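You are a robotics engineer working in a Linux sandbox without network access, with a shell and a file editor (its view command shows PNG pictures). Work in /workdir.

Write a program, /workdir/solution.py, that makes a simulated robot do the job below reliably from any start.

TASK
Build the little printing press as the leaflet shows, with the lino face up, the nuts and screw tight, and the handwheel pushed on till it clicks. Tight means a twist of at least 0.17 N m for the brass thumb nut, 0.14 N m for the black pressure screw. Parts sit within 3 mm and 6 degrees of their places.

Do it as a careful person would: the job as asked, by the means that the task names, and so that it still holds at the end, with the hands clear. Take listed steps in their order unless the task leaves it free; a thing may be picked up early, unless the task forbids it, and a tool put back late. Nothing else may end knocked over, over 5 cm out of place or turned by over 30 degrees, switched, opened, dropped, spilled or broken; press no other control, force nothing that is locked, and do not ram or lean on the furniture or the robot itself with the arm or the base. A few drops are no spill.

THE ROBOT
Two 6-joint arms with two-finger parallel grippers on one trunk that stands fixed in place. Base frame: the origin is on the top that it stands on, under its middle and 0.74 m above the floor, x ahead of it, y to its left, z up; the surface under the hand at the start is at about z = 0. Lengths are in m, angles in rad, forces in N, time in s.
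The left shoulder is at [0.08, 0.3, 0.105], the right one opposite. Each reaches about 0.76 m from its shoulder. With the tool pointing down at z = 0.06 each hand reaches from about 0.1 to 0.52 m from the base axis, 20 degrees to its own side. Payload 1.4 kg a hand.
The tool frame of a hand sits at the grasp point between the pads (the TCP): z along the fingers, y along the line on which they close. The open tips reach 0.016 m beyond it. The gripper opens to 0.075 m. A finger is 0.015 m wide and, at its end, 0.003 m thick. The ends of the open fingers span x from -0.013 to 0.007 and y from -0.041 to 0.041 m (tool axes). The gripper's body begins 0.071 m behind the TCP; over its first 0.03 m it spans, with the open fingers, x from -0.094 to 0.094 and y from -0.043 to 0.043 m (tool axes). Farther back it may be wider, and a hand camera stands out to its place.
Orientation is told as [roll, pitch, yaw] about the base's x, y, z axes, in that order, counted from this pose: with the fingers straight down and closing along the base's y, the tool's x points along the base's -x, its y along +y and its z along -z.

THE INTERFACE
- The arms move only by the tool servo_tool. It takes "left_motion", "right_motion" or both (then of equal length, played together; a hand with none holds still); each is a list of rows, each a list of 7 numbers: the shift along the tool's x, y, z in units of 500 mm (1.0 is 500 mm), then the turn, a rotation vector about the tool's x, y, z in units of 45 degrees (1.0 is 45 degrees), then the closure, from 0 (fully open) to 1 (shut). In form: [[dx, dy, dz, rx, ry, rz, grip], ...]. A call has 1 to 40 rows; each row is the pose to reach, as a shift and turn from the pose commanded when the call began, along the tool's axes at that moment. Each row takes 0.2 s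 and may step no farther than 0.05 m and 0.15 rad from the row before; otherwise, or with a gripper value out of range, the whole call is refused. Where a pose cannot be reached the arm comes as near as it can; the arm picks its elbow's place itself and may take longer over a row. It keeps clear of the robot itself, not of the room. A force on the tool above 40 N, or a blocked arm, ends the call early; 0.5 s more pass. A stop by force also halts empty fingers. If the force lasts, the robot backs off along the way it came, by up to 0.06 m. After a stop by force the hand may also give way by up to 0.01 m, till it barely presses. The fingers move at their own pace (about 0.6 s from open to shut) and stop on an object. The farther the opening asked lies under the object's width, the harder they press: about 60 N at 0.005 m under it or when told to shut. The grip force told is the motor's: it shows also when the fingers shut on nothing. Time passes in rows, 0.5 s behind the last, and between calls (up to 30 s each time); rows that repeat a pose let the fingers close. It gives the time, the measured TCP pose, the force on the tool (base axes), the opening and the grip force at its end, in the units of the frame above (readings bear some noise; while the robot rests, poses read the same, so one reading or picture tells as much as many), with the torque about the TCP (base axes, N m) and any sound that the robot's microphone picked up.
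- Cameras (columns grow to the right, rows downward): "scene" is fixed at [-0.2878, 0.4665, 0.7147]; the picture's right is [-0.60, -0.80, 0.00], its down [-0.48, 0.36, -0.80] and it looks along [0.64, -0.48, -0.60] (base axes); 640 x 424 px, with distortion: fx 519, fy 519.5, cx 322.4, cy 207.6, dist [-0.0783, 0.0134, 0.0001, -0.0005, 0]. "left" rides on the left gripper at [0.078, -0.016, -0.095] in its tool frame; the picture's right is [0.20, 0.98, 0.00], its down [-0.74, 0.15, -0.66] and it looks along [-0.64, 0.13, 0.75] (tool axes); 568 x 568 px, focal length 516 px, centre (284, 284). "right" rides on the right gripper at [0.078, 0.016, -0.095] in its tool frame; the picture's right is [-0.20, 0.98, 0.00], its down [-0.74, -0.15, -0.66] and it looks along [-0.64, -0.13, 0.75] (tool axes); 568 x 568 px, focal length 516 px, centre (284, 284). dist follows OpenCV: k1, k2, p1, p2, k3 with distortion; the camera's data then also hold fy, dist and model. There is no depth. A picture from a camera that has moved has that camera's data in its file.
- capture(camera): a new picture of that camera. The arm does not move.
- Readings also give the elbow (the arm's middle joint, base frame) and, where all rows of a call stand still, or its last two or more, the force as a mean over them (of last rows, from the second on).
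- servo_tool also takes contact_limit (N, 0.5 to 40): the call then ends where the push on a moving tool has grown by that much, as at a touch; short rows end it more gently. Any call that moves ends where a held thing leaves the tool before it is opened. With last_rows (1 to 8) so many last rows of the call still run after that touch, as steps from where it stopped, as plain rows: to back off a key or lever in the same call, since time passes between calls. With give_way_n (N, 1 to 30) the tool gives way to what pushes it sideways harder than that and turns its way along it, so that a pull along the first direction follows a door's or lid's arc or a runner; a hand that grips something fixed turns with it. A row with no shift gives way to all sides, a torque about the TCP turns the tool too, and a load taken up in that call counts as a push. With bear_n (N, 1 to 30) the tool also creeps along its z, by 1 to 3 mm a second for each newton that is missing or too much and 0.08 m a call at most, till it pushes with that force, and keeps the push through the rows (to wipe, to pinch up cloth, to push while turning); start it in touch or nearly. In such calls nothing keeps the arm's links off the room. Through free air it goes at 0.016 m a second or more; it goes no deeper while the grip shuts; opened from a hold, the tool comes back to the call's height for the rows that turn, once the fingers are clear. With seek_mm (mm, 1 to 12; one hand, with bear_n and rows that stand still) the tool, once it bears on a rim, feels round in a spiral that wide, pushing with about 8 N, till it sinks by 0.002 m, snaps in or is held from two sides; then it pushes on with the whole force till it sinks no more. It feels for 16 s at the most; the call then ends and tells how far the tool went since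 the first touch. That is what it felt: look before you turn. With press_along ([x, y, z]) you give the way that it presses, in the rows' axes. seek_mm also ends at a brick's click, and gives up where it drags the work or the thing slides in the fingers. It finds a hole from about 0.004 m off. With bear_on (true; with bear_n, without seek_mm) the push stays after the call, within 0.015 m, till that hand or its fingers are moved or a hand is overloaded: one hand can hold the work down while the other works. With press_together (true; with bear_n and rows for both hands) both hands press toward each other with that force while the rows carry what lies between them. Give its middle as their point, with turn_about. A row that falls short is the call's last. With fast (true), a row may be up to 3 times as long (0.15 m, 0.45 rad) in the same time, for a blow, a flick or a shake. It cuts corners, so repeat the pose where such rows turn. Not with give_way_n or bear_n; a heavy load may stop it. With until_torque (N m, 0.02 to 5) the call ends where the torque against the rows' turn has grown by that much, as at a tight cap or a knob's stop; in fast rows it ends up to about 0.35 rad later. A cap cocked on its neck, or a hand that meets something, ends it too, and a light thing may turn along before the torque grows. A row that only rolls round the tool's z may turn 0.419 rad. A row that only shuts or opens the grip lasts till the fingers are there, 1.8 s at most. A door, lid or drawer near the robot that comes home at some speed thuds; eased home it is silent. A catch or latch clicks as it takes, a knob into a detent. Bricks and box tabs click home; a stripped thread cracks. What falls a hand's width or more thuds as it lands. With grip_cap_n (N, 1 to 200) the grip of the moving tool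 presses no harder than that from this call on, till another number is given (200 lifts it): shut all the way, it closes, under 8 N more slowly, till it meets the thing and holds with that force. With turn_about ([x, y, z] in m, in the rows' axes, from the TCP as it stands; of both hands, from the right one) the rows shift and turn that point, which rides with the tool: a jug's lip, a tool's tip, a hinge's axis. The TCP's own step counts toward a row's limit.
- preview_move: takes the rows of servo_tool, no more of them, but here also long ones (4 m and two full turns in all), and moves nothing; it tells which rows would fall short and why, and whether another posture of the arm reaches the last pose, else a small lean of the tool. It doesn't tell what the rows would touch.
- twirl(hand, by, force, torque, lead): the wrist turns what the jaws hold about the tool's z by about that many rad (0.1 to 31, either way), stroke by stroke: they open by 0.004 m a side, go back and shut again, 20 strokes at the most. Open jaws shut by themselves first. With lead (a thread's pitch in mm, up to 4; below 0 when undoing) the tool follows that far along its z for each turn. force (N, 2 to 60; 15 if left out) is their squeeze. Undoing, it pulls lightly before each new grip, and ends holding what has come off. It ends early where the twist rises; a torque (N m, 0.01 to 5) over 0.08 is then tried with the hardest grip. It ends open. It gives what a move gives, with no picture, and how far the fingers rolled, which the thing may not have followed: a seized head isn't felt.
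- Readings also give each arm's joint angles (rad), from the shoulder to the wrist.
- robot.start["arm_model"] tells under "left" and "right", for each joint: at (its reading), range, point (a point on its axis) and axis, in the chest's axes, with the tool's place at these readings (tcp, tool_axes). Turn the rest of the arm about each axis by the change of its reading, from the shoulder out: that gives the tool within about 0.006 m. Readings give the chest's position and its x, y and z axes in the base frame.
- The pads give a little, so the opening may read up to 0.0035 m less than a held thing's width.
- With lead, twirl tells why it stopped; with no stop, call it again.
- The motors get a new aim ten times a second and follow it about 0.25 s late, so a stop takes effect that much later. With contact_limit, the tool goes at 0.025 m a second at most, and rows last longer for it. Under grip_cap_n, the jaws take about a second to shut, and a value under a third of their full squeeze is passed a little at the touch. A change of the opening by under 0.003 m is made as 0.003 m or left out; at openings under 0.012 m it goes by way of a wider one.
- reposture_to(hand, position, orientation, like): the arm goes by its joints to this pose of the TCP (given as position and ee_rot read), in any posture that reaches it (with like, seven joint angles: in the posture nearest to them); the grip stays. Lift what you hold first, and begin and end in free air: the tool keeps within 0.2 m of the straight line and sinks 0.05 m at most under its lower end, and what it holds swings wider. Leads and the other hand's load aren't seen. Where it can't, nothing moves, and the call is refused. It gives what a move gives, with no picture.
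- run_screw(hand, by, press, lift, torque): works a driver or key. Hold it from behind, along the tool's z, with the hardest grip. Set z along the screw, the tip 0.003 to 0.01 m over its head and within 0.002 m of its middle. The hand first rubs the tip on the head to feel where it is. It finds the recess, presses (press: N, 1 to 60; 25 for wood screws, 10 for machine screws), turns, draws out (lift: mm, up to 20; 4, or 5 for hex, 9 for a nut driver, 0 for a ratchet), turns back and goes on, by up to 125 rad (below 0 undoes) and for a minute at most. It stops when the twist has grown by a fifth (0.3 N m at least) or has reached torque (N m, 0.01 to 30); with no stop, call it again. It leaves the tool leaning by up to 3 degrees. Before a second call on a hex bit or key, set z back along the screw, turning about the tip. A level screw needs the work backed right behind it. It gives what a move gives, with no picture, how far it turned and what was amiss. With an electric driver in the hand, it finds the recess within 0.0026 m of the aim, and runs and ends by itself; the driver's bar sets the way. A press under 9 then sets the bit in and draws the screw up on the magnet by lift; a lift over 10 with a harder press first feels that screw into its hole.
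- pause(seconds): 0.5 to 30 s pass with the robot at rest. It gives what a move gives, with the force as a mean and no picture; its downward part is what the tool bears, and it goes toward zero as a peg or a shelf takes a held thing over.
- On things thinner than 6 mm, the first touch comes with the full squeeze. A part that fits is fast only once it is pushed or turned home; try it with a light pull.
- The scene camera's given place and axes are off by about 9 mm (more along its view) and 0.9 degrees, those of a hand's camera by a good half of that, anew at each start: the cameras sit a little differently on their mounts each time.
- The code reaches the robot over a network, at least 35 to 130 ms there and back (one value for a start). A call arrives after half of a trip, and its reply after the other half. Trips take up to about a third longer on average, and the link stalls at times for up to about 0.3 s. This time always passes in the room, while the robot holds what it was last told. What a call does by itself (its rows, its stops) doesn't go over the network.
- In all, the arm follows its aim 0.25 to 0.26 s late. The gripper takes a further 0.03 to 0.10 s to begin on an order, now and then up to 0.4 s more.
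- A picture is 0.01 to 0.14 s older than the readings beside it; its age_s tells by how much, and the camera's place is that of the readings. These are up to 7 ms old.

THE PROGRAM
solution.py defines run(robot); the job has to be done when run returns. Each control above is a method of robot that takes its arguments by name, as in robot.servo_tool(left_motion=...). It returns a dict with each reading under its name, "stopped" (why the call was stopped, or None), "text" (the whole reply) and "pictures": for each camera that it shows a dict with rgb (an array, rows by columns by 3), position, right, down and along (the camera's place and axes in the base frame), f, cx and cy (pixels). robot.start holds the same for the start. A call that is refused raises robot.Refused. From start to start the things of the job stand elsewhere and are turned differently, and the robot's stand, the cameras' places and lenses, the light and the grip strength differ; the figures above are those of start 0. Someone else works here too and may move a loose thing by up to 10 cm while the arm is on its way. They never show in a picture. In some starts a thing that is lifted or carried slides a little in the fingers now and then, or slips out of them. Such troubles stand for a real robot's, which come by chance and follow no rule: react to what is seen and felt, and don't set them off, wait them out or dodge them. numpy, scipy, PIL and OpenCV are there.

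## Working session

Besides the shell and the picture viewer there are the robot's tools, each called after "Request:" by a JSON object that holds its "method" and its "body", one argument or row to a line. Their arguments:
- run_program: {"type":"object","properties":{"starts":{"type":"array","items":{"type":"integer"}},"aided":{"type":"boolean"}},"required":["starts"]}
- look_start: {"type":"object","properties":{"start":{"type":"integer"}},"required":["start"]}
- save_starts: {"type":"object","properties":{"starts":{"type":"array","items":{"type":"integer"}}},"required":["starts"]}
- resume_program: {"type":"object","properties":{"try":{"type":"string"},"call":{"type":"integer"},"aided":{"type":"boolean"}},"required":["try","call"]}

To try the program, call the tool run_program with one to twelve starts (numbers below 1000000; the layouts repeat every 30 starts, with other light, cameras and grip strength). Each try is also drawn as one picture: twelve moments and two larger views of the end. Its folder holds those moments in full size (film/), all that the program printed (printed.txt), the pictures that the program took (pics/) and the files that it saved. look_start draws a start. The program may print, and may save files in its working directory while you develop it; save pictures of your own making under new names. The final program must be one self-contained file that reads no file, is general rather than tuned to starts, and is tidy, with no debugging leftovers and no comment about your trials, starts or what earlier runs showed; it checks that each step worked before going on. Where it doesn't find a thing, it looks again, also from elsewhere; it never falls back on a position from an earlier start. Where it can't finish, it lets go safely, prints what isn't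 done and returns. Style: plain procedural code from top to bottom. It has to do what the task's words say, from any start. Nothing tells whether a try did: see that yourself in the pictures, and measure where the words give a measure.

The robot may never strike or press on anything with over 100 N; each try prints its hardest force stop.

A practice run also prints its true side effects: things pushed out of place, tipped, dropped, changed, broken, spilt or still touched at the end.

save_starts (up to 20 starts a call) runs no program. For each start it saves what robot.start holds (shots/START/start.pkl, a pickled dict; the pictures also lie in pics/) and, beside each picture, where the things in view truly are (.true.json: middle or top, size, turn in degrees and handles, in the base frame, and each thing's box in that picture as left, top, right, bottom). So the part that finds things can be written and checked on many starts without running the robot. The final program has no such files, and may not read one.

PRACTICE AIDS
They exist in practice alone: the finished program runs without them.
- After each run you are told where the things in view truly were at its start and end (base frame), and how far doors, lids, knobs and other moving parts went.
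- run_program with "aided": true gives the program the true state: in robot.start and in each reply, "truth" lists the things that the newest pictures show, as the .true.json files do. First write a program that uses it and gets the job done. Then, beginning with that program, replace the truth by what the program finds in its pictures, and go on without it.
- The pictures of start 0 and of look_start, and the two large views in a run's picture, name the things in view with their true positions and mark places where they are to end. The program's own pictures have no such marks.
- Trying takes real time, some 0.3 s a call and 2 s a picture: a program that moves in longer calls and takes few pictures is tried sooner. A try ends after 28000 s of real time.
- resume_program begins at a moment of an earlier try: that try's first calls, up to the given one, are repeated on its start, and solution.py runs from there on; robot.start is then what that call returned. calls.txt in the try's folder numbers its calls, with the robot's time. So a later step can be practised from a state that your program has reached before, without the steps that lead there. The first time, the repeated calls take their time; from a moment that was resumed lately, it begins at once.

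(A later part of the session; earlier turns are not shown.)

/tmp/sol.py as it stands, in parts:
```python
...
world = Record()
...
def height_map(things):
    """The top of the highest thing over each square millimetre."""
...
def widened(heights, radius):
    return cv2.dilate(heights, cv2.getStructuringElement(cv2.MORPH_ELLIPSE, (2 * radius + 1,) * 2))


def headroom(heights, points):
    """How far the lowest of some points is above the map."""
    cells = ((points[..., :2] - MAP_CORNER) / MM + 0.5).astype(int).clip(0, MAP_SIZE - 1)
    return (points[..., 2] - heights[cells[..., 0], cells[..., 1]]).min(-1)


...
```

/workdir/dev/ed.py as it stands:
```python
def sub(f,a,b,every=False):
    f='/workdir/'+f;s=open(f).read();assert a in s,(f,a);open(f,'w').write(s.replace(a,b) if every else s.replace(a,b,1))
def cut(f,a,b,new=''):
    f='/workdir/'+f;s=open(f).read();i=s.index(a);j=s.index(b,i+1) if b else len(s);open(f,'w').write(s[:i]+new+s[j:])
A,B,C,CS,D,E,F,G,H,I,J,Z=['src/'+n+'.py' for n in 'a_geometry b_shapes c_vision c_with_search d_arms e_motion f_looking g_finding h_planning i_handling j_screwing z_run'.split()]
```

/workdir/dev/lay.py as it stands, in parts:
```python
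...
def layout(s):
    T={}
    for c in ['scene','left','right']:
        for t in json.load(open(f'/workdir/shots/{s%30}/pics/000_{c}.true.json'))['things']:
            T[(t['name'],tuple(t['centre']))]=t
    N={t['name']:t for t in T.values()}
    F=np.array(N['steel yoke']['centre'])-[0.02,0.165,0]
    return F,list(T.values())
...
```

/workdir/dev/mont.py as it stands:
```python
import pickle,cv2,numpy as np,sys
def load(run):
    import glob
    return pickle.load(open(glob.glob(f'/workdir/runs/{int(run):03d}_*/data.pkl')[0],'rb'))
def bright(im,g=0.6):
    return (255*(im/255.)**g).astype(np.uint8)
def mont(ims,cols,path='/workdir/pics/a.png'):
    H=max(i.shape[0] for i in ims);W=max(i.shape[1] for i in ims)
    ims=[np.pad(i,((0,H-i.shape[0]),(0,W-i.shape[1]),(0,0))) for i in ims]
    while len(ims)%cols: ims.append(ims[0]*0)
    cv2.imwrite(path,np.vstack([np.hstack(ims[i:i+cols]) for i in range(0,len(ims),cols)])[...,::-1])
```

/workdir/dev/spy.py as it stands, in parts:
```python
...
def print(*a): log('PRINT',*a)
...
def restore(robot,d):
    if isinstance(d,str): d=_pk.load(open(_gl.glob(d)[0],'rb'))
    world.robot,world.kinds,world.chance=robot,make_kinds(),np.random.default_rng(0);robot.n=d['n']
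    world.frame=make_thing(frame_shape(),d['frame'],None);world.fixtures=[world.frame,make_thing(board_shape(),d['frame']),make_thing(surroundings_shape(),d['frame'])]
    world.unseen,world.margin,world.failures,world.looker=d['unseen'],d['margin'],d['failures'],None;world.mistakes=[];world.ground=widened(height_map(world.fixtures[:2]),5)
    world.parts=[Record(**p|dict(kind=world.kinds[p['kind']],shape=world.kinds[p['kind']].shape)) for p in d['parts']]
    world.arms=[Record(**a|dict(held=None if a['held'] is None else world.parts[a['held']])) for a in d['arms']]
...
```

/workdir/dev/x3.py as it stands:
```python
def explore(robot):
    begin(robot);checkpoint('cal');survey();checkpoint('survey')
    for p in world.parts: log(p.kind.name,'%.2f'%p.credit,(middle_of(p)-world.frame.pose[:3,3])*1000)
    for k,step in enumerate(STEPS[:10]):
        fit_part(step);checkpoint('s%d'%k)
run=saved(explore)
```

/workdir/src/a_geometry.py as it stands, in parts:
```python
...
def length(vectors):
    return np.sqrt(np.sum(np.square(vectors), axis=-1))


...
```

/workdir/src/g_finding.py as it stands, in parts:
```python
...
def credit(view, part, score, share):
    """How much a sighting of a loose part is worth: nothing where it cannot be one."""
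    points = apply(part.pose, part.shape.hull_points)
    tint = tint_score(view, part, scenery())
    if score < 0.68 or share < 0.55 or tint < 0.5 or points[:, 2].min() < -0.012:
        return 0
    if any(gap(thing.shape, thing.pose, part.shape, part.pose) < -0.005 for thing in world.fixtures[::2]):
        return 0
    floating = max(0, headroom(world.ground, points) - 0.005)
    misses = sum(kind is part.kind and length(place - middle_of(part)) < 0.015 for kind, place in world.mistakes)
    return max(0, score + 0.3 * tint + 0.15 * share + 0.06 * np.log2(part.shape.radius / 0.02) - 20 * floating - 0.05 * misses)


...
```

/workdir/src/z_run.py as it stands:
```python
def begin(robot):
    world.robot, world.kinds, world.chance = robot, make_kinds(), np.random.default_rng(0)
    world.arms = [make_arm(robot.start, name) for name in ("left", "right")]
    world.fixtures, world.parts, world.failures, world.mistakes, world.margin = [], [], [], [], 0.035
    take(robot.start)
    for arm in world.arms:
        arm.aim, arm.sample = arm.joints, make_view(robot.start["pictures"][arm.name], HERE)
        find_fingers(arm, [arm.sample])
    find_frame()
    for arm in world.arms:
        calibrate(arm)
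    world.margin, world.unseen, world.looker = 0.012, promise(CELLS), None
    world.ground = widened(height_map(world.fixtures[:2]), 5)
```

```bash
cd /workdir; cat src/i_*.py; cat dev/fake.py
```

```text
# ---------------------------------------------------------------- taking and putting down

IN_HAND = np.array([2, 0.5, 2, 1, 4, 1])


def raised(pose, height, way=Z):
    return moved(height * way) @ pose


def tool_of(arm):
    return tool_at(arm, arm.joints)


def withdraw(arm, height, way=Z):
    """Draws the hand straight back, as far as the arm allows."""
    lifts = np.array([raised(tool_of(arm), lift, way) for lift in np.linspace(0, max(height, MM), 12)])
    fine = np.isfinite(strain(arm, joints_for(arm, lifts), 0))
    follow(arm, line_to(arm, lifts[max(np.append(fine, False).argmin() - 1, 0)]))


def stray(part, pose):
    """How far a part's corners lie from where they would at a pose, or at any that looks the same."""
    corners = part.shape.cloud
    return length(apply_all(pose @ part.kind.twins, corners) - apply(part.pose, corners)).max(1).min()


def nearest_twin(kind, pose, like):
    """The pose that looks the same as pose and is turned most like another."""
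    if kind.round:
        axis = pose[:3, :3] @ kind.axis
        old = like[:3, :3] @ kind.axis
        twin = rigid(unit(np.cross(old, axis)) * angle_between(old, axis)) @ like
        twin[:3, 3] = pose[:3, 3]
        return twin
    twins = pose @ kind.twins
    return twins[np.sum(twins[:, :3, :3] * like[:3, :3], axis=(1, 2)).argmax()]


def refit(view, part, spread):
    """Fits a part anew near its known pose. Tells whether it shows there."""
    known = part.pose
    score, share = best_fit(view, part, [known], spread)
    seen = score > 0.66 and share > 0.25 and tint_score(view, part, scenery()) > 0.4
    part.pose = nearest_twin(part.kind, part.pose, known) if seen else known
    return seen


def hand_tie(view, part, spread):
    return tie(view, invert(view.arm.eye), part, part.grasp, spread)


def fit_held(view, slack=1):
    """Finds how the part sits in the fingers of the hand that took a picture. Gives the fit's score."""
    part, fits = view.arm.held, []
    tool = view.pose @ invert(view.arm.eye)
    strays = world.chance.normal(size=(40, 6)) * IN_HAND * slack * np.repeat([MM, PI / 180], 3)
    poses = np.array([tool @ untwist(step) @ invert(part.grasp) for step in strays])
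    for part.pose in [tool @ invert(part.grasp)] + [pose for _, pose in slide(view, part.shape, poses, 4, 1)[:3]]:
        adjust([part], [(view, part)], [hand_tie(view, part, IN_HAND * slack)], scenery(), np.geomspace(5, 1, 8))
        fits.append((fit_score(view, part, scenery())[0], part.pose))
        if fits[-1][0] > 0.85:
            break
    score, pose = max(fits, key=lambda fit: fit[0])
    part.pose = nearest_twin(part.kind, pose, tool @ invert(part.grasp))
    part.grasp = invert(part.pose) @ tool
    return score


def pick(arm, part, grasp):
    """Takes a part. The hand's camera leads the fingers round it."""
    park(other(arm))
    set_fingers(arm, grasp.opening * MM)
    travel(arm, joints_for(arm, raised(part.pose @ grasp.pose, HOVER)))
    try:
        for height, spread in ((HOVER / 2, (10, 10, 5, 4, 4, 6)), (0, (2, 2, 2, 2, 2, 2))):
            known = part.pose
            if not refit(snap(arm), part, spread) or stray(part, known) > 0.02:
                raise Trouble("the %s is not where it was seen" % part.kind.name)
            short = glide(arm, raised(part.pose @ grasp.pose, height), height > 0)[2]
        world.failures.append(part.pose @ grasp.pose)
        if short > 4 * MM:
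            raise Trouble("the fingers do not get round the %s" % part.kind.name)
        part.grasp, part.width = invert(part.pose) @ tool_of(arm), grasp.width
        set_fingers(arm, 0)
        if abs(arm.opening / MM + 1 - grasp.width) > 3:
            set_fingers(arm, grasp.opening * MM)
            raise Trouble("the fingers did not close well on the %s" % part.kind.name)
        part.grasp[:3, 3] -= part.grasp[:3, 1] * ((part.grasp[:3, 3] - grasp.pose[:3, 3]) @ part.grasp[:3, 1])
        arm.held, part.state = part, "held"
    finally:
        withdraw(arm, HOVER)
    fit_held(snap(arm))
    world.failures.pop()


def let_go(arm):
    relax(arm)
    part, arm.held = arm.held, None
    part.state = "loose"
    set_fingers(arm, min(part.width + 7, 75) * MM)


def held_grasp(part):
    return Record(poses=part.grasp[None], widths=[part.width], openings=[part.width])


def put_down(arm, poses):
    """Puts the held part on the board, in the first of these poses that the hand has room for."""
    part = arm.held
    maps = maps_around(part, 2, 8)
    for pose in poses:
        costs, stops = grasp_costs(arm, part.kind, held_grasp(part), pose, maps, [HOVER * Z, 0 * Z], 4 * MM, True)
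        if np.isfinite(costs).any():
            tool = pose @ part.kind.twins[costs.argmin()] @ part.grasp
            park(other(arm))
            travel(arm, joints_for(arm, raised(tool, HOVER)))
            advance(arm, raised(tool, -10 * MM))
            let_go(arm)
            return withdraw(arm, HOVER)
    raise Trouble("there is no place to put the %s down" % part.kind.name)


# ---------------------------------------------------------------- setting parts in

def register(view):
    """Corrects a view's pose, and with it the arm's, by the frame in it. Tells whether the frame shows."""
    known, fits = view.pose, []
    belief = tie(ORIGIN, known, view, HERE, (4, 4, 4, 1, 1, 1))
    for attempt in range(12):
        view.pose = known @ moved(world.chance.normal(size=3) * 3 * MM * (attempt > 0))
        adjust([view], [(view, world.frame)], [belief], scenery(), np.geomspace(7, 1, 10))
        fits.append((fit_score(view, world.frame, scenery())[0], view.pose))
        if fits[-1][0] > 0.8:
            break
    score, pose = max(fits, key=lambda fit: fit[0])
    view.pose = known
    if score > 0.68:
        move_view(view, pose)
    return score > 0.68


def move_view(view, pose):
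    arm = view.arm
    view.pose, arm.offset = pose, pose @ invert(camera_at(arm, view.joints)) @ arm.offset
    if arm.held:
        arm.held.pose = tool_of(arm) @ invert(arm.held.grasp)


def watch(arm, path):
    """Brings the other hand's camera to where it sees the held part from the side, clear of the arm's path."""
    part, watcher = arm.held, other(arm)
    swept = balls(arm, path).reshape(-1, 3)
    own = unit(camera_at(arm, arm.joints)[:3, 3] - middle_of(part))

    def dislike(joints, ways):
        room = ball_gap(balls(watcher, joints), RADII, swept, np.tile(RADII, len(path)))
        return np.where(room > 0.015, 4 * (ways @ own) ** 2 + 4 * (ways[:, 2] - 0.4) ** 2, np.inf)

    set_fingers(watcher, FULL_OPENING)
    return look_at(watcher, part, 0.17 + part.shape.radius / 2, 0.27, dislike)


def measure(arm, views, base):
    """Finds the held part and its base in the frame, from the hand's own picture and the other's."""
    part = arm.held
    views = [view for view in views if register(view) or view.arm is arm]
    fit_held(views[0])
    ties = [tie(ORIGIN, view.pose, view, HERE, (1, 1, 1, 0.3, 0.3, 0.3)) for view in views] + [hand_tie(views[0], part, IN_HAND)]
    bases = [base] * (base is not world.frame)
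    ties += [anchor(base, (1, 1, 0.3, 0.2, 0.2, 0.7)) for base in bases]
    adjust([part] + views + bases, list(itertools.product(views, [part, world.frame] + bases)), ties, scenery(), np.geomspace(5, 1, 8))
    tool = views[0].pose @ invert(arm.eye)
    part.grasp = invert(nearest_twin(part.kind, part.pose, tool @ invert(part.grasp))) @ tool
    for view in views:
        move_view(view, view.pose)


def line_up(arm, step, entry, gate, tolerance):
    """Brings the held part to a gate before its place, till both cameras see it in line."""
    part, watcher = arm.held, other(arm)
    for attempt in range(6):
        glide(arm, raised(base_pose(step) @ entry, gate, way_of(step)) @ part.grasp)
        if shows(watcher, part):
            side = snap(watcher)
        else:
            side = watch(arm, line_to(arm, base_pose(step) @ entry @ part.grasp, 0.03))
        measure(arm, [snap(arm), side], base_of(step))
        misses = apply(part.pose, part.shape.cloud) - apply(base_pose(step) @ entry, part.shape.cloud)
        if length(np.cross(misses, way_of(step))).max() < tolerance * (1 + 0.2 * attempt):
            return
    raise Trouble("the %s cannot be lined up" % part.kind.name)


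def set_in(arm, step):
    """Carries the held part to its place, sets it in and lets go."""
    part, way = arm.held, way_of(step)
    costs, stops = seat_costs(arm, part.kind, held_grasp(part), step, maps_around(part, 1, 4))
    if not np.isfinite(costs.min()):
        raise Trouble("the %s does not sit well in the fingers" % part.kind.name)
    entry, stop = step.entry @ part.kind.twins[costs.argmin()], stops.ravel()[costs.argmin()]

    def tool_out(height):
        return raised(base_pose(step) @ entry, height, way) @ part.grasp

    park(other(arm))
    travel(arm, joints_for(arm, tool_out(step.gates[0] + 0.005)))
    try:
        line_up(arm, step, entry, step.gates[0], 3 * MM)
        for attempt in range(6):
            line_up(arm, step, entry, step.gates[-1], MM)
            aside = moved(np.cross(world.chance.normal(size=3), way) * 0.25 * MM * attempt)
            if step.threaded:
                return screw_down(arm, step, tool_out(0))
            if glide(arm, aside @ tool_out(max(step.gates[-1] - 0.012, stop - MM)), False) @ way < 2.5 * MM:
                if step.gates[-1] - 0.012 < stop or advance(arm, tool_out(stop - MM)) < 5 * MM:
                    return let_go(arm)
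        world.failures.append(tool_out(0))
        raise Trouble("the %s does not go in" % part.kind.name)
    finally:
        withdraw(arm, (tool_out(step.gates[0] + 0.005) - tool_of(arm))[:3, 3] @ way, way)


def shows(arm, thing):
    view = foreseen(arm, arm.joints)
    return length(view.pose[:3, 3] - middle_of(thing)) < 0.32 and share_in_sight(view, thing) > 0.35


def check_seat(part, step):
    """Looks at a part that was set in. Gives the shift from its place to where it is."""
    seat, tried = base_pose(step) @ step.seat, [np.zeros(3)]
    last = nearest_twin(part.kind, part.pose, seat)
    part.pose = base_pose(step) @ step.entry
    for attempt, arm in enumerate(sorted(world.arms, key=lambda arm: (not shows(arm, part), -arm.opening)) * 2):
        part.pose = base_pose(step) @ step.entry
        if attempt == 0 and shows(arm, part):
            view = snap(arm)
        else:
            park(other(arm))
            set_fingers(arm, FULL_OPENING)
            view = look_at(arm, part, 0.19 + part.shape.radius / 2, 0.28, lambda joints, ways: 2 * (ways @ np.array(tried).T).max(1))
        tried.append(unit(view.pose[:3, 3] - middle_of(part)))
        if register(view):
            score, share = best_fit(view, part, [seat, last], (2, 2, 4, 2, 2, 2))
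            if score > 0.7 and share > 0.25:
                adjust([part], [(view, part)], [anchor(part, (1, 1, 1, 2, 2, 2), nearest_twin(part.kind, seat, part.pose))], scenery(), (1.5, 1, 1))
                part.pose = nearest_twin(part.kind, part.pose, seat)
                return middle_of(part) - apply(seat, part.shape.centre)
    forget(part)
    raise Trouble("the %s is not seen in its place" % part.kind.name)


def poking_pose(part, point, way, distance):
    """An arm and a pose in which its shut fingertips touch a point of a part, with room to push on."""
    before, after = (widened(height_map(obstacles(apart)), 1) for apart in (None, part))
    tips = fingers_shape(0).corners[fingers_shape(0).corners[:, 2] > 0.015]
    yaw, pitch, roll = world.chance.uniform(-1, 1, (3, 4000)) * [[PI], [1.2], [0.6]]
    tools = spin(2, yaw) @ spin(1, pitch) @ spin(0, roll) @ TOOL_DOWN
    ends = apply_all(tools, tips - tips.mean(0))
    tools[:, :3, 3] = point - tools[:, :3, :3] @ tips.mean(0) - way * (ends @ way).max(1)[:, None]
    costs = np.array([reach_costs(arm, tools, [HOVER * Z - 0.006 * way, distance * way]) for arm in world.arms]) - tools[:, :3, 2] @ way
    for a, k in zip(*np.unravel_index(np.argsort(costs, axis=None)[:np.isfinite(costs).sum()], costs.shape)):
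        points = apply(tools[k], hand_points(world.arms[a].side, 0, 0))
        if min(headroom(before, points - 0.006 * way), headroom(after, points + distance * way)) > 1.5 * MM:
            return world.arms[a], tools[k]
    raise Trouble("the fingertips do not get at the %s" % part.kind.name)


def push_home(part, step, shift):
    """Pushes a part that stands off its place along one axis."""
    seat = base_pose(step) @ step.seat
    local = shift @ seat[:3, :3]
    back = np.sign(local) * (np.abs(local) == np.abs(local).max())
    way = -seat[:3, :3] @ back
    face = part.shape.centre + back * (part.shape.high - part.shape.centre)
    distance = (apply(seat, face) - apply(part.pose, face)) @ way
    point = apply(part.pose, face) + (apply(seat, face) - apply(part.pose, face) - distance * way) / 3
    arm, tool = poking_pose(part, point, way, distance)
    park(other(arm))
    set_fingers(arm, 0)
    travel(arm, joints_for(arm, raised(tool, HOVER * Z - 0.006 * way, 1)))
    for height in (HOVER / 3, 0):
        register(snap(arm))
        glide(arm, raised(tool, height * Z - 0.006 * way, 1))
    register(snap(arm))
    glide(arm, raised(tool, distance + 0.3 * MM, way), False)
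    withdraw(arm, 0.012, -way)
    withdraw(arm, HOVER + 0.03)
    part.pose = moved(distance * way) @ part.pose


def fit_part(step):
    """Does one step of the leaflet."""
    kind = world.kinds[step.name]
    for _ in range(10):
        try:
            part = find(kind)
            arm, grasp, downs = plan(part, step)
            pick(arm, part, grasp)
            if downs:
                put_down(arm, downs)
                continue
            set_in(arm, step)
            for _ in range(3):
                shift = check_seat(part, step)
                if stray(part, base_pose(step) @ step.seat) < 2.5 * MM:
                    part.state, part.step = "fitted", step
                    return
                push_home(part, step, shift)
        except Trouble as trouble:
            print(trouble)
            for arm in world.arms:
                if arm.held:
                    put_down(arm, table_poses(arm.held))
    raise Trouble("the %s could not be fitted" % step.name)
# kinematic stand-in for the simulator, with a plain renderer
from dv import *
from lay import layout
NAMES={'bronze fork bearing':'bearing','black pressure block':'block','steel roller':'steel roller','black rubber roller':'rubber roller','press bed':'bed','lino block':'lino','steel yoke':'yoke','green bridge plate':'bridge','brass thumb nut':'nut','black pressure screw':'screw','red handwheel':'handwheel'}
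G=build('a','b','c','d');globals().update(G)
KINDS=make_kinds();KINDS['frame']=make_kind('frame',frame_shape(),'green',[Z],[]);BOARD=board_shape()
def truth_pose(t):
    k=KINDS[NAMES[t['name']]];y=np.radians(t['yaw']);R=rigid(Z*(y+PI/2));n=k.name
    if n in('steel roller','rubber roller','handwheel'): R=np.eye(4)
    elif t['tilt']>3: R=R@rigid(X*np.radians(t['tilt']))
    if n=='bearing' and t['tilt']>60 and t['centre'][2]>0.0175-0.006*(t['centre'][0]<0.16): R=rigid(Z*y)@rigid(Y*PI/2)
    P=moved(t['centre'])@R@moved(-k.shape.centre)
    return k,P
def true_things(s):
    F,T=layout(s);F=moved([F[0],F[1],0.006]);P=[]
    for t in T:
        if t['name'] in NAMES:
            k,pose=truth_pose(t)
            if not any(p.kind is k and length(p.pose[:3,3]-pose[:3,3])<0.005 for p in P): P.append(Record(kind=k,shape=k.shape,pose=pose))
    for n,at in dict(block=(.12,.07,0),lino=(-.2,.15,-.006),screw=(.1,.25,0),bearing=(-.2,.08,-.006),bridge=(.085,-.1,0),nut=(.05,-.34,0)).items():
        k=KINDS[n]
        if sum(p.kind is k for p in P)<1+(n in('block','bearing','nut')): P.append(Record(kind=k,shape=k.shape,pose=F@moved(at)@resting(k.shape,k.ups[0])))
    k=KINDS['rubber roller']
    if not any(p.kind is k for p in P): P.append(Record(kind=k,shape=k.shape,pose=F@moved((-.03,-.195,.02))))
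    return F,P
COL=dict(green=(20,70,45),steel=(150,145,135),bronze=(130,80,35),brass=(170,140,50),black=(18,18,20),red=(150,25,20),wood=(190,155,105),print=(150,140,125),grey=(105,105,102))
def render(cam,things,f=516.4):
    uv=np.stack(np.meshgrid(np.arange(568.),np.arange(568.)),-1);D=np.dstack([(uv-283.5)/f,np.ones((568,568))]).astype(np.float32)
    W=D@cam[:3,:3].T;zb=np.where(W[...,2]<-1e-3,-cam[2,3]/np.minimum(W[...,2],-1e-3),9);im=np.zeros((568,568,3))+(175,140,95)
    for t in things:
        rel=invert(cam)@t.pose;back=invert(rel);ends=list(t.shape.first)+[None]
        for i,sol in enumerate(t.shape.solids):
            p=apply(rel,sol)
            if p[:,2].max()<0.01: continue
            u=p[:,:2]/np.maximum(p[:,2:],0.005)*f+283.5;a=np.floor(u.min(0)).clip(0,568).astype(int);b=np.ceil(u.max(0)+1).clip(0,568).astype(int)
            if (b<=a).any(): continue
            sl=np.s_[a[1]:b[1],a[0]:b[0]];pl=t.shape.planes[ends[i]:ends[i+1]].astype(np.float32);n=pl[:,:3]@back[:3,:3].astype(np.float32)
            s=D[sl]@n.T;s[np.abs(s)<1e-9]=1e-9;m=-(pl[:,:3]@back[:3,3]+pl[:,3]).astype(np.float32)/s;e=np.where(s<0,m,0);k=e.argmax(2);e=e.max(2);hit=(e<np.where(s>0,m,9).min(2))&(e<zb[sl])&(e>0.005)
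            tint=t.shape.tint[np.abs((t.shape.skin[:,:3]@pl[:,:3].T+pl[:,3]).max(1)).argmin()]
            sh=0.7+0.42*(pl[:,:3]@t.pose[:3,:3].T)@unit(np.array([-.5,.35,.8]));zb[sl][hit]=e[hit];im[sl][hit]=sh[k[hit],None]*COL[tint]
    return (cv2.GaussianBlur(im,(0,0),0.8)+np.random.normal(0,1.5,im.shape)).clip(0,255).astype(np.uint8)
class Fake:
    fake=True
    class Refused(Exception): pass
    def __init__(s,n,blind=False):
        rng=s.rng=np.random.default_rng(n);st=pickle.load(open(f'/workdir/shots/{n%30}/start.pkl','rb'));s.A={};s.blind=blind;s.rows=0;s.pics=0;s.warned=set()
        F,s.parts=true_things(n);s.fix=[Record(shape=KINDS['frame'].shape,pose=F,kind=KINDS['frame']),Record(shape=BOARD,pose=F,kind=Record(name='board'))];s.F=F;s.seats=[]
        for h in('left','right'):
            a=s.A[h]=make_arm(st,h);a.joints=solve(a,read_pose(st,h));a.cmd=links(a,a.joints+rng.normal(0,.003,6))[-1];a.opening=0.075
            a.errors=rng.normal(size=18)*([.03]*6+[.03]*6+[.003,.003,.005]+[.004]*3);a.eye=a.lens@untwist(a.errors[12:]);a.force=np.zeros(3)
        s.start={**st,**s.read(),'pictures':{h:s.capture(h)['pictures'][h] for h in s.A}}
    def read(s,text='',stopped=None):
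        r=dict(text=text,stopped=stopped)
        for h,a in s.A.items():
            P=links(a,a.joints)[-1];L=P@TOOL_DOWN
            r.update({h+'_position':P[:3,3].round(4),h+'_ee_rot':np.round([np.arctan2(L[2,1],L[2,2]),-np.arcsin(L[2,0]),np.arctan2(L[1,0],L[0,0])],3),h+'_gripper_width':a.opening,h+'_wrist_force':a.force,h+'_wrist_torque':np.zeros(3),h+'_grasp_force':0})
        return r
    def capture(s,camera):
        a=s.A[camera];s.pics+=1;C=links(a,a.joints)[-1]@a.lens
        hands=[Record(shape=fingers_shape(round(b.opening*1000)) if b is a else hand_shape(b.side,5*round(b.opening*200)),pose=tool_at(b,b.joints)) for b in s.A.values()]
        s.last=render(camera_at(a,a.joints),s.fix+s.parts+hands)
        return dict(pictures={camera:dict(rgb=s.last,position=C[:3,3],right=C[:3,0],down=C[:3,1],along=C[:3,2],f=516.4,cx=284.,cy=284.)})
    def pause(s,seconds): return s.read()
    def watch(s,a):
        T=tool_at(a,a.joints)
        for t in s.fix+s.parts:
            if t is a.held: continue
            for nm,sh,P in [('hand',hand_shape(a.side,5*int(np.ceil(a.opening*200))),T)]+([(a.held.kind.name,a.held.shape,a.held.pose)] if a.held else []):
                g=gap(t.shape,t.pose,sh,P,0.001)
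                if g<-0.002 and (nm,t.kind.name) not in s.warned: s.warned.add((nm,t.kind.name));print('  !! %s %s hits %s by %.1f'%(a.name,nm,t.kind.name,-g*1000))
    def fingers(s,a,want):
        T=tool_at(a,a.joints)
        if a.held and want>a.opening+0.001:
            p,a.held=a.held,None;a.opening=want
            for kind,seat in s.seats:
                if kind==p.kind.name:
                    for tw in p.kind.twins:
                        d=invert(s.F@seat)@p.pose@tw;e=apply(d,p.shape.centre)-p.shape.centre;ax=Y if kind=='handwheel' else Z
                        if length(np.cross(e,ax))<0.003 and abs(e@ax)<0.06 and length(twist(d)[3:])<0.16: p.pose=s.F@seat;return
            up=max([u for v in p.kind.ups for u in(v,-v)],key=lambda u:(p.pose[:3,:3]@u)[2]) if not p.kind.round else min([p.kind.axis,-p.kind.axis,unit(p.pose[2,:3]-p.kind.axis*(p.pose[2,:3]@p.kind.axis))],key=lambda u:-(p.pose[:3,:3]@u)[2])
            c=apply(p.pose,p.shape.centre);w=p.pose[:3,:3]@up;p.pose=turned_about(c,unit(np.cross(w,Z))*angle_between(w,Z))@p.pose
            l=c-s.F[:3,3];dz=(0.006 if -.17<l[0]<.13 and abs(l[1])<.38 else 0)-apply(p.pose,p.shape.corners)[:,2].min();p.pose=moved(dz*Z)@p.pose;print('  (put %s down, drop %.0f)'%(p.kind.name,-dz*1000));return
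        if a.held: return
        if want<a.opening:
            for p in s.parts:
                q=apply(invert(T)@p.pose,np.vstack([p.shape.hull_points,p.shape.skin[:,:3]]));q=q[(q[:,0]<0.008)&(q[:,0]>-0.006-0.9*(0.016-q[:,2]))&(q[:,2]<0.016)&(q[:,2]>-0.035)&(abs(q[:,1])<a.opening/2+0.001)]
                if len(q) and np.ptp(q[:,1])>want:
                    a.opening=np.ptp(q[:,1]);a.held=p;p.grasp=moved(-Y*(q[:,1].max()+q[:,1].min())/2)@invert(T)@p.pose;p.pose=T@p.grasp;return
        a.opening=want
    def servo_tool(s,left_motion=None,right_motion=None,**kw):
        a=s.A['left' if left_motion else 'right'];rows=np.array(left_motion or right_motion);assert 0<len(rows)<=40 and np.isfinite(rows).all();s.rows+=len(rows)
        P=[a.cmd]+[a.cmd@untwist(r[:6]*([.5]*3+[PI/4]*3)) for r in rows];text=''
        for u,v in zip(P,P[1:]):
            d=twist(invert(u)@v)
            if length(d[:3])>0.05 or length(d[3:])>0.15: raise s.Refused('step %s'%d)
        for k,(r,T) in enumerate(zip(rows,P[1:])):
            q=solve(a,T)
            if not ((q>a.limits[:,0]-[0,0,.4,0,.3,0])&(q<a.limits[:,1]+[0,0,0,0,.3,0])).all(): print('  !! out of reach',q);text='out of reach';break
            a.cmd=T;a.joints=q+s.rng.normal(0,0.0006,6)
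            if a.held:
                a.held.pose=tool_at(a,a.joints)@a.held.grasp
                for kind,seat in s.seats:
                    ax=-Y if kind=='handwheel' else Z;e=apply(a.held.pose,a.held.shape.centre)-apply(s.F@seat,a.held.shape.centre)
                    if kind==a.held.kind.name and length(np.cross(e,ax))<0.004 and -0.05<e@ax<0:
                        a.joints=solve(a,moved(-ax*(e@ax))@T);a.held.pose=tool_at(a,a.joints)@a.held.grasp
            s.fingers(a,0.075*(1-r[6]))
            if k%2==0: s.watch(a)
        return s.read(text)
if __name__=='__main__':
    import subprocess
    src=''.join(open(f).read() for f in sorted(glob.glob('/workdir/src/*.py')))+''.join('\n\n'+open('/workdir/dev/'+f).read() for f in sys.argv[2:])
    open('/tmp/sol.py','w').write(src)
    for n in sys.argv[1].split(','):
        g={'__name__':'sol'};exec(compile(src,'/tmp/sol.py','exec'),g);r=Fake(int(n));r.seats=[(t.name,t.seat) for t in g['STEPS']];print('== start',n);g['run'](r);print('rows',r.rows,'pictures',r.pics)
```

```bash
cd /workdir; ls; ls runs | tail -30; ls pics | head -50; cat dev/lay.py; cat dev/p9.py; cat dev/dv.py
```

```text
dev
pics
runs
shots
solution.py
src
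start0
tools_ls.py
002_start1
004_start2
005_start2
006_start2
007_start6
008_start2
008_start6
009_start1
009_start13
009_start25
009_start8
010_start3
011_start25
012_start19
013_start2
014_start2
015_start3
016_start20
016_start3
017_start12
017_start17
017_start21
017_start28
018_start12
018_start17
018_start21
018_start28
019_start24
a.png
b.png
sc0.png
sc1.png
sc2.png
sc3.png
sc4.png
import json,numpy as np,cv2
def layout(s):
    T={}
    for c in ['scene','left','right']:
        for t in json.load(open(f'/workdir/shots/{s%30}/pics/000_{c}.true.json'))['things']:
            T[(t['name'],tuple(t['centre']))]=t
    N={t['name']:t for t in T.values()}
    F=np.array(N['steel yoke']['centre'])-[0.02,0.165,0]
    return F,list(T.values())
if __name__=='__main__':
    ims=[]
    for s in range(30):
        F,T=layout(s)
        im=np.full((230,470,3),255,np.uint8)
        px=lambda p:(int(235-p[1]*400),int(222-p[0]*400))
        def rect(c,sx,sy,yaw,col,th=1):
            a=np.radians(yaw);R=np.array([[np.cos(a),-np.sin(a)],[np.sin(a),np.cos(a)]])
            P=[px(np.array(c[:2])+R@[i*sx/2,j*sy/2]) for i,j in((1,1),(1,-1),(-1,-1),(-1,1))]
            cv2.fillPoly(im,[np.array(P)],col) if th<0 else cv2.polylines(im,[np.array(P)],True,col,1)
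        rect(F-[0.02,0,0],0.3,0.76,0,(200,200,200));rect(F,0.17,0.112,0,(0,100,0))
        for y in(0.3,-0.3): cv2.circle(im,px((0.06,y)),16,(0,0,0),1)
        cv2.circle(im,px((0.04,0)),16,(0,0,0),1)
        col={'bronze':(230,130,0),'black':(0,0,0),'lino':(150,0,150),'green':(0,150,0),'brass':(200,200,0),'red':(255,0,0),'steel':(130,130,130)}
        for t in T:
            n=t['name'];k=n.split()[0]
            if n=='press bed':k='steel'
            if k not in col: continue
            sx,sy,sz=t['size']
            if t['tilt']>60: sy=sz
            rect(t['centre'],sx,sy,t['yaw']+(90 if 'roller' in n and 0 else 0),(0,0,255) if 'screw' in n else col[k],-1)
            if t['tilt'] not in(0,90) or (t['tilt']==90 and k in('bronze','brass')): cv2.putText(im,str(t['tilt']),tuple(np.array(px(t['centre']))+[8,0]),0,0.4,(255,0,0))
            if k in('bronze','lino'):
                r=np.hypot(t['centre'][0]-0.06,t['centre'][1]-0.3)
                if r<0.13 or np.hypot(t['centre'][0]-0.04,t['centre'][1])<0.14: print(s,n,t['centre'],'r %.3f'%r,t['tilt'])
        cv2.putText(im,str(s),(2,20),0,0.7,(0,0,0),2);im[:,-1]=0;im[-1]=0
        ims.append(im)
    from mont import mont
    mont(ims,4)
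from fake import *
G=build();globals().update(G);K=make_kinds();FR=make_kind('frame',frame_shape(),'green',[Z],[]);SUR=surroundings_shape()
for s in map(int,sys.argv[1].split(',')):
    st=pickle.load(open(f'/workdir/shots/{s}/start.pkl','rb'));world.arms=[make_arm(st,h) for h in('left','right')];take(st);F,P=true_things(s);t0=time.time();world.failures=[]
    world.frame=make_thing(FR.shape,F,FR);world.fixtures=[world.frame,make_thing(BOARD,F),make_thing(SUR,F)];world.parts=[make_thing(K[p.kind.name].shape,p.pose,K[p.kind.name]) for p in P];o=[]
    for step in STEPS:
        k=K[step.name];p=[p for p in world.parts if p.kind is k and p.state=='loose'][0];w=''
        for it in range(4):
            try: arm,g,downs=plan(p,step)
            except Trouble: w+='NONE';break
            w+=arm.name[0].upper()
            if downs: p.pose=downs[0];continue
            one=Record(poses=g.pose[None],widths=[g.width],openings=[g.opening]);c,d=seat_costs(arm,k,one,step,maps_around(p,1,4));t=c[:,0].argmin();T=step.entry@k.twins[t]@g.pose
            w+='%.0f/%.0f/%.0f'%(g.cost,np.degrees(np.arccos(-T[2,2])),d[t,0]*1000)
            if len(sys.argv)>2: print(k.name,w,'tcp',T[:3,3]*1000,'z',T[:3,2].round(2),'x',T[:3,0].round(2),g.width)
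            break
        p.state='fitted';p.step=step;p.pose=F@step.seat;o.append(w)
    print(s,(F[:2,3]*100).round(),*o,flush=True)
# dev helpers
import sys,pickle,glob,time; sys.path.insert(0,'/workdir/dev')
import numpy as np, cv2
from mont import mont,bright,load
np.set_printoptions(linewidth=200,suppress=True,precision=3)
def build(*names):
    src=''.join(open(f).read() for f in sorted(glob.glob('/workdir/src/*.py')) if not names or f.split('/')[-1][0] in names)
    open('/tmp/built.py','w').write(src); g={'__name__':'built'}; exec(compile(src,'/tmp/built.py','exec'),g); del g['__name__'],g['__doc__']; return g
def overlay(g,view,things,scale=2,crop=None,gam=0.6,pad=14,size=None,occl=None):
    im=(255*(view.rgb/255.)**gam).astype(np.uint8)
    U=[g['edge_pixels'](view,g['invert'](view.pose)@t.pose,g['seen_edges'](view,t,things if occl is None else occl))[1] for t in things]
    if crop is None:
        u=U[0] if len(U[0]) else np.array([[0,0],[568,568]]);c=(u.min(0)+u.max(0))/2;r=min(284,(u.max(0)-u.min(0)).max()/2+pad);c=c.clip(r,568-r)
        crop=[int(c[0]-r),int(c[1]-r),int(c[0]+r),int(c[1]+r)]
    if size: scale=size/(crop[2]-crop[0])
    im=cv2.resize(im[crop[1]:crop[3],crop[0]:crop[2]],None,fx=scale,fy=scale,interpolation=cv2.INTER_CUBIC if scale>1 else cv2.INTER_AREA)
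    for k,uv in enumerate(U):
        for u in uv: cv2.circle(im,tuple((((u-crop[:2]+0.5)*scale-0.5)*16).astype(int)),12,[(255,0,255),(0,255,255),(255,255,0),(0,80,255)][k%4],-1,cv2.LINE_AA,4)
    return np.ascontiguousarray(im[::-1,::-1])
```

View /workdir/start0/pics/000_scene.png

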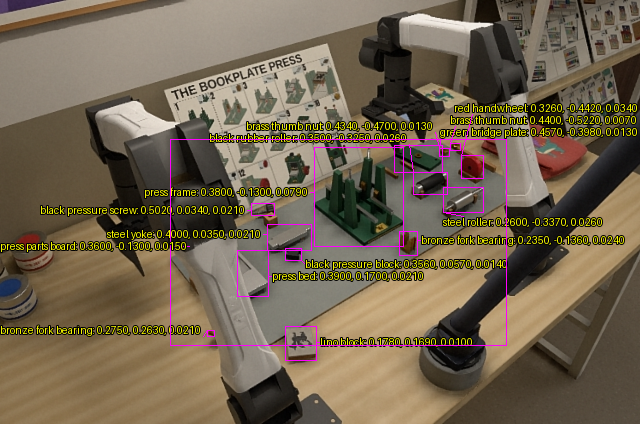

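```bash
cd /workdir; ls -la runs/019_start24 | head -30; cat tools_ls.py | head -30
```

```text
total 3488
drwxr-xr-x  6 agent agent    4096 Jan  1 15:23 .
drwxr-xr-x 30 agent agent    4096 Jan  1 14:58 ..
-rw-r--r--  1 agent agent 1812886 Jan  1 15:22 calls.pkl
-rw-r--r--  1 agent agent    9187 Jan  1  1970 calls.txt
-rw-r--r--  1 agent agent   26134 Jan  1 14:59 ck_cal.pkl
-rw-r--r--  1 agent agent   31573 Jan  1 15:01 ck_survey.pkl
drwxr-xr-x  2 agent agent    4096 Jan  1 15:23 film
-rw-r--r--  1 agent agent 1523480 Jan  1  1970 film.png
-rw-r--r--  1 agent agent   13285 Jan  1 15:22 log.txt
drwxr-xr-x  2 agent agent    4096 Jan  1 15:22 o
drwxr-xr-x  2 agent agent   12288 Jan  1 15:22 pics
-rw-r--r--  1 agent agent     532 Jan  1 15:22 printed.txt
-rw-r--r--  1 agent agent   94225 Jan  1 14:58 solution.py
drwxr-xr-x  2 agent agent   12288 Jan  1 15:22 v
import json,glob,numpy as np,pickle,collections
A=collections.defaultdict(list)
for s in range(30):
    T={}
    for c in ['scene','left','right']:
        for t in json.load(open(f'shots/{s}/pics/000_{c}.true.json'))['things']:
            T[(t['name'],tuple(t['centre']))]=t
    N={t['name']:t for t in T.values()}
    if 'press frame' in N: F=np.array(N['press frame']['centre'])
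    elif 'press parts board' in N: F=np.array(N['press parts board']['centre'])+[0.02,0,0]
    else: F=np.array(N['red handwheel']['centre'])+[0.054,0.312,0]
    print(s,F[:2].round(3), N.get('press frame',{}).get('yaw'),end=' | ')
    for t in T.values():
        A[t['name']].append((s,*(np.array(t['centre'])-F)[:2],*t['centre'],t['yaw'],t['tilt']))
print()
for n,v in A.items():
    v=np.array(v)
    print(n,len(v),'rel x %.3f..%.3f y %.3f..%.3f abs x %.3f..%.3f y %.3f..%.3f'%(v[:,1].min(),v[:,1].max(),v[:,2].min(),v[:,2].max(),v[:,3].min(),v[:,3].max(),v[:,4].min(),v[:,4].max()))
    print('    z/tilt(start):',' '.join('%d/%d(%d)'%(r[5]*1000,r[7],r[0]) for r in v) if len(set(v[:,7]))>1 else (set(v[:,5]),set(v[:,7])))
```

```bash
cd /workdir; cat > /tmp/e1.py <<'EOF'
import sys; sys.path.insert(0,'/workdir/dev')
from ed import *
sub('dev/fake.py',"a.cmd=T;a.joints=q+s.rng.normal(0,0.0006,6)","a.cmd=T;pl=np.array([4.2,9,8,8,6,6])*1e-3;a.joints=(q+0.3*(a.joints.clip(q-pl,q+pl)-q) if (np.abs(q-a.joints)<5*pl).all() else a.joints.clip(q-pl,q+pl))+s.rng.normal(0,0.0004,6)")
sub('dev/fake.py',"if length(np.cross(e,ax))<0.003 and","if length(np.cross(e,ax))<0.003+0.022*(kind=='lino') and")
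sub(G,"""    floating = max(0, headroom(world.ground, points) - 0.005)
""","""    floating = max(0, headroom(world.ground, points) - 0.005, -headroom(world.floor, points) - 0.003)
""")
sub(Z,"""    world.ground = widened(height_map(world.fixtures[:2]), 5)
""","""    heights = height_map(world.fixtures[:2])
    world.ground, world.floor = widened(heights, 5), -widened(-heights, 5)
""")
sub('dev/spy.py',"world.ground=widened(height_map(world.fixtures[:2]),5)","h=height_map(world.fixtures[:2]);world.ground,world.floor=widened(h,5),-widened(-h,5)")
EOF
python /tmp/e1.py; export OMP_NUM_THREADS=1 OPENBLAS_NUM_THREADS=1; mkdir -p /tmp/w; cd /tmp/w; (timeout 570 python /workdir/dev/fake.py 24 spy.py x3.py > out.txt 2>&1 &) ; cd /workdir; python - <<'EOF'
import sys; sys.path.insert(0,'dev')
from lay import *
for s in range(30):
    F,T=layout(s)
    print(s,(F[:2]*1000).round(),*['%s(%d,%d,%d|y%d t%d)'%(t['name'].split()[0][:4],*(np.array(t['centre'])*1000),t['yaw'],t['tilt']) for t in T if t['name'].split()[0] in('lino','bronze')])
EOF
```

```text
0 [ 380. -130.] bron(275,263,21|y22 t34) bron(235,-136,24|y93 t0) lino(178,169,10|y61 t5)
1 [330. -30.] bron(164,214,24|y88 t0) bron(205,23,24|y-168 t0) lino(193,358,11|y-40 t8)
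2 [380. -30.] bron(198,91,18|y169 t0) bron(255,-35,24|y109 t0) lino(199,234,11|y-56 t8)
3 [380. -80.] bron(151,137,18|y166 t0) bron(141,82,18|y-5 t0) lino(195,-50,10|y-89 t9)
4 [330. -30.] bron(146,190,19|y100 t11) bron(121,110,18|y121 t0) lino(212,172,13|y86 t0)
5 [ 380. -130.] bron(142,48,18|y67 t0) bron(220,14,24|y16 t0)
6 [330. -80.] bron(258,113,24|y-132 t0) bron(144,274,20|y115 t22) lino(163,201,13|y144 t0)
7 [330. -30.] bron(254,158,24|y93 t0) bron(200,57,24|y19 t0)
8 [380. -80.] bron(241,276,24|y77 t0) bron(215,-93,24|y171 t0) lino(183,50,10|y93 t7)
9 [330.  20.] bron(179,165,24|y-164 t0) bron(234,399,24|y25 t0) lino(157,394,12|y126 t10)
10 [ 330. -130.] bron(167,-119,24|y-138 t0) bron(210,219,24|y-20 t0) lino(165,23,13|y32 t0)
11 [ 380. -130.] bron(217,168,24|y30 t0) lino(132,26,7|y124 t0)
12 [380. -30.] bron(258,377,9|y-63 t90) bron(301,214,24|y112 t0) lino(138,243,7|y180 t0)
13 [ 380. -130.] bron(194,214,20|y-50 t23) bron(251,-147,24|y81 t0) lino(281,-29,13|y-112 t0)
14 [330. -80.] bron(170,-47,24|y16 t0) bron(203,-108,24|y-106 t0) lino(131,54,7|y-88 t0)
15 [ 380. -130.] bron(194,200,18|y79 t0) bron(160,125,18|y151 t0) lino(259,256,12|y-49 t9)
16 [380. -30.] bron(253,0,24|y114 t0) bron(239,309,24|y68 t0) lino(153,149,7|y20 t0)
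17 [380.  20.] bron(223,110,24|y-79 t0) bron(135,198,18|y34 t0) lino(248,25,13|y122 t0)
18 [380.  20.] bron(165,249,18|y42 t0) bron(196,118,18|y161 t0) lino(272,212,13|y23 t0)
19 [380. -30.] bron(183,55,9|y163 t90) bron(231,133,24|y-84 t0) lino(138,231,7|y-176 t0)
20 [ 380. -130.] bron(196,120,19|y26 t10) bron(176,-51,9|y-167 t90) lino(200,191,11|y76 t9)
21 [380. -80.] bron(179,-110,14|y102 t90) bron(155,253,18|y-56 t0) lino(130,113,7|y13 t0)
22 [330. -80.] bron(56,151,18|y-89 t0) bron(230,87,24|y-23 t0) lino(147,-6,11|y140 t8)
23 [380.  70.] bron(214,200,24|y-173 t0) bron(273,235,24|y-117 t0) lino(246,61,13|y166 t0)
24 [380. -30.] bron(214,-19,24|y51 t0) bron(276,60,24|y25 t0) lino(257,295,13|y22 t0)
25 [380.  70.] bron(187,193,18|y50 t0) bron(258,58,24|y-34 t0) lino(308,196,13|y135 t0)
26 [ 380. -130.] bron(149,103,18|y-135 t0) bron(224,-118,24|y21 t0) lino(150,192,7|y166 t0)
27 [ 380. -130.] bron(87,101,18|y-101 t0) bron(183,-100,18|y-56 t0) lino(231,192,13|y-169 t0)
28 [330. -80.] bron(176,119,24|y-171 t0) bron(135,-42,18|y104 t0) lino(148,214,11|y-28 t8)
29 [380. -30.] bron(295,131,24|y89 t0) bron(132,113,18|y-84 t0) lino(245,322,13|y-150 t0)
```

```bash
cd /tmp/w; cat out.txt; grep -v glide log.txt | cut -c1-150 | tail -60; grep -n "world.floor" /workdir/src/*.py | head
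```

```text
== start 24
  !! right bearing hits board by 2.9
  (put bearing down, drop -14)
  !! left hand hits frame by 3.1
  !! left lino hits bed by 2.1
Traceback (most recent call last):
  File "/tmp/sol.py", line 1954, in run
    try: f(spy)
         ~^^^^^
  File "/tmp/sol.py", line 1965, in explore
    fit_part(step);checkpoint('s%d'%k)
    ~~~~~~~~^^^^^^
  File "/tmp/sol.py", line 1873, in fit_part
    raise Trouble("the %s could not be fitted" % step.name)
sol.Trouble: the lino could not be fitted

real 76 s cpu 76 s calls 272
rows 1977 pictures 89
197 seat steel roller [-0.   0.   0.3] 0.92/0.63/0.84 [-0.   0.  36.2  0.1 -0.   0.2]
197 checkpoint s2 sim 0 real 50
200 examine bed 1.49 0.92/0.99/1.00 [ 10.  300.5   9.9  -0.1   0.    0. ]
200 plan bed left cost 2.6 w 58 [-65.4   0.   14.3   0.  150.   -0. ] 0
201 fingers 70 -> 69.5
203 refit True 0.91/1.00/1.00 [  9.9 300.7   9.9   0.1   0.   -0. ]
205 refit True 0.92/1.00/1.00 [ 10.  300.6   9.9   0.   -0.   -0. ]
206   press [ 0.6 -0.2  0.5] F [0. 0. 0.]
207 fingers 0 -> 57.5
209 held 0.94 [-65.1  -0.   14.5   0.2 150.    0.1]
215 measure 0.93/0.94:0.90 0.88/0.80:0.91 [  0.5  -0.4 152.1   0.3  -0.1  -0.1] grasp [-65.3  -0.   14.6]
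218 measure 0.95/0.95:0.97 0.90/0.48:0.93 [ 0.1  0.  66.1 -0.   0.  -0. ] grasp [-65.2  -0.   14.5]
219   press [ 0.   0.4 -0.6] F [0. 0. 0.]
220 advance short 0.4 F [0. 0. 0.]
222 fingers 65 -> 65.0
224 seat bed [-0.1 -0.3  0.5] 0.88/0.77/0.93 [-0.1 -0.2 50.2  0.2  0.1  0. ]
224 checkpoint s3 sim 0 real 55
227 examine lino 1.46 0.99/1.00/0.93 [-123.6  325.5    0.4   -0.1    0.2  111.9]
227 plan lino left cost 2.0 w 44 [ 28.5  -0.   17.  163.1  -0.  -76.1] 0
228 fingers 56 -> 55.6
230 refit True 1.00/1.00/0.95 [-123.1  325.9    0.3    0.     0.1  112. ]
232 refit True 1.00/1.00/0.95 [-123.1  325.8    0.2   -0.     0.1  112. ]
233   press [-0.2 -0.1  0.1] F [0. 0. 0.]
234 fingers 0 -> 43.7
236 held 1.00 [  28.7   -0.1   17.2 -163.1    0.    75.8]
243 measure 0.94/0.69:0.94 0.98/0.68:0.86 [ -18.9    0.9  138.1  -10.8    1.3 -179.6] grasp [28.9 -0.1 17.2]
248 measure 0.99/0.69:0.89 0.94/0.44:0.88 [ -19.8    0.5   65.1  -10.9   -0.3 -179.6] grasp [28.9  0.1 17.2]
249   press [-0.3 -0.3  0.1] F [0. 0. 0.]
251 fingers 51 -> 51.0
253 seat lino [-7.5 -0.3  0.1] 0.84/0.42/0.82 [-7.7 -0.3 54.3  0.3  0.1  0.8]
253 PRINT the fingertips do not get at the lino
256 examine lino 1.44 0.98/0.85/0.94 [-0.5 -0.1 53.7 -0.2  0.1 -0.2]
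256 PRINT there is no way to take the lino to its place
258 examine lino 1.40 0.96/0.75/0.90 [ 0.2 -0.5 52.8 -1.6 -2.3  0.2]
258 PRINT there is no way to take the lino to its place
260 examine lino 1.42 0.98/0.85/0.93 [-2.  -0.4 55.5  0.2  0.7  0. ]
260 PRINT there is no way to take the lino to its place
262 examine lino 1.41 0.98/0.86/0.92 [-1.9 -0.5 56.1  0.6  1.   0. ]
262 PRINT there is no way to take the lino to its place
264 examine lino 1.43 0.99/0.85/0.92 [-1.6 -0.5 55.7  1.1  0.9  0.2]
264 PRINT there is no way to take the lino to its place
266 examine lino 1.37 0.92/0.90/0.89 [ 0.   0.2 53.3  0.6 -2.  -0.2]
266 PRINT there is no way to take the lino to its place
268 examine lino 1.29 0.82/1.00/0.89 [-0.2  0.2 53.8  0.4 -1.8  0.2]
268 PRINT there is no way to take the lino to its place
270 examine lino 1.24 0.77/1.00/0.91 [-0.2 -0.1 53.8 -0.2  0.1 -0.1]
270 PRINT there is no way to take the lino to its place
272 examine lino 1.41 0.96/0.84/0.91 [-0.4 -0.  54.1 -0.3  0.2  0. ]
272 PRINT there is no way to take the lino to its place
272 Traceback (most recent call last):
  File "/tmp/sol.py", line 1954, in run
    try: f(spy)
         ~^^^^^
  File "/tmp/sol.py", line 1965, in explore
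    fit_part(step);checkpoint('s%d'%k)
    ~~~~~~~~^^^^^^
  File "/tmp/sol.py", line 1873, in fit_part
    raise Trouble("the %s could not be fitted" % step.name)
sol.Trouble: the lino could not be fitted

/workdir/src/g_finding.py:54:    floating = max(0, headroom(world.ground, points) - 0.005, -headroom(world.floor, points) - 0.003)
/workdir/src/z_run.py:15:    world.ground, world.floor = widened(heights, 5), -widened(-heights, 5)
```

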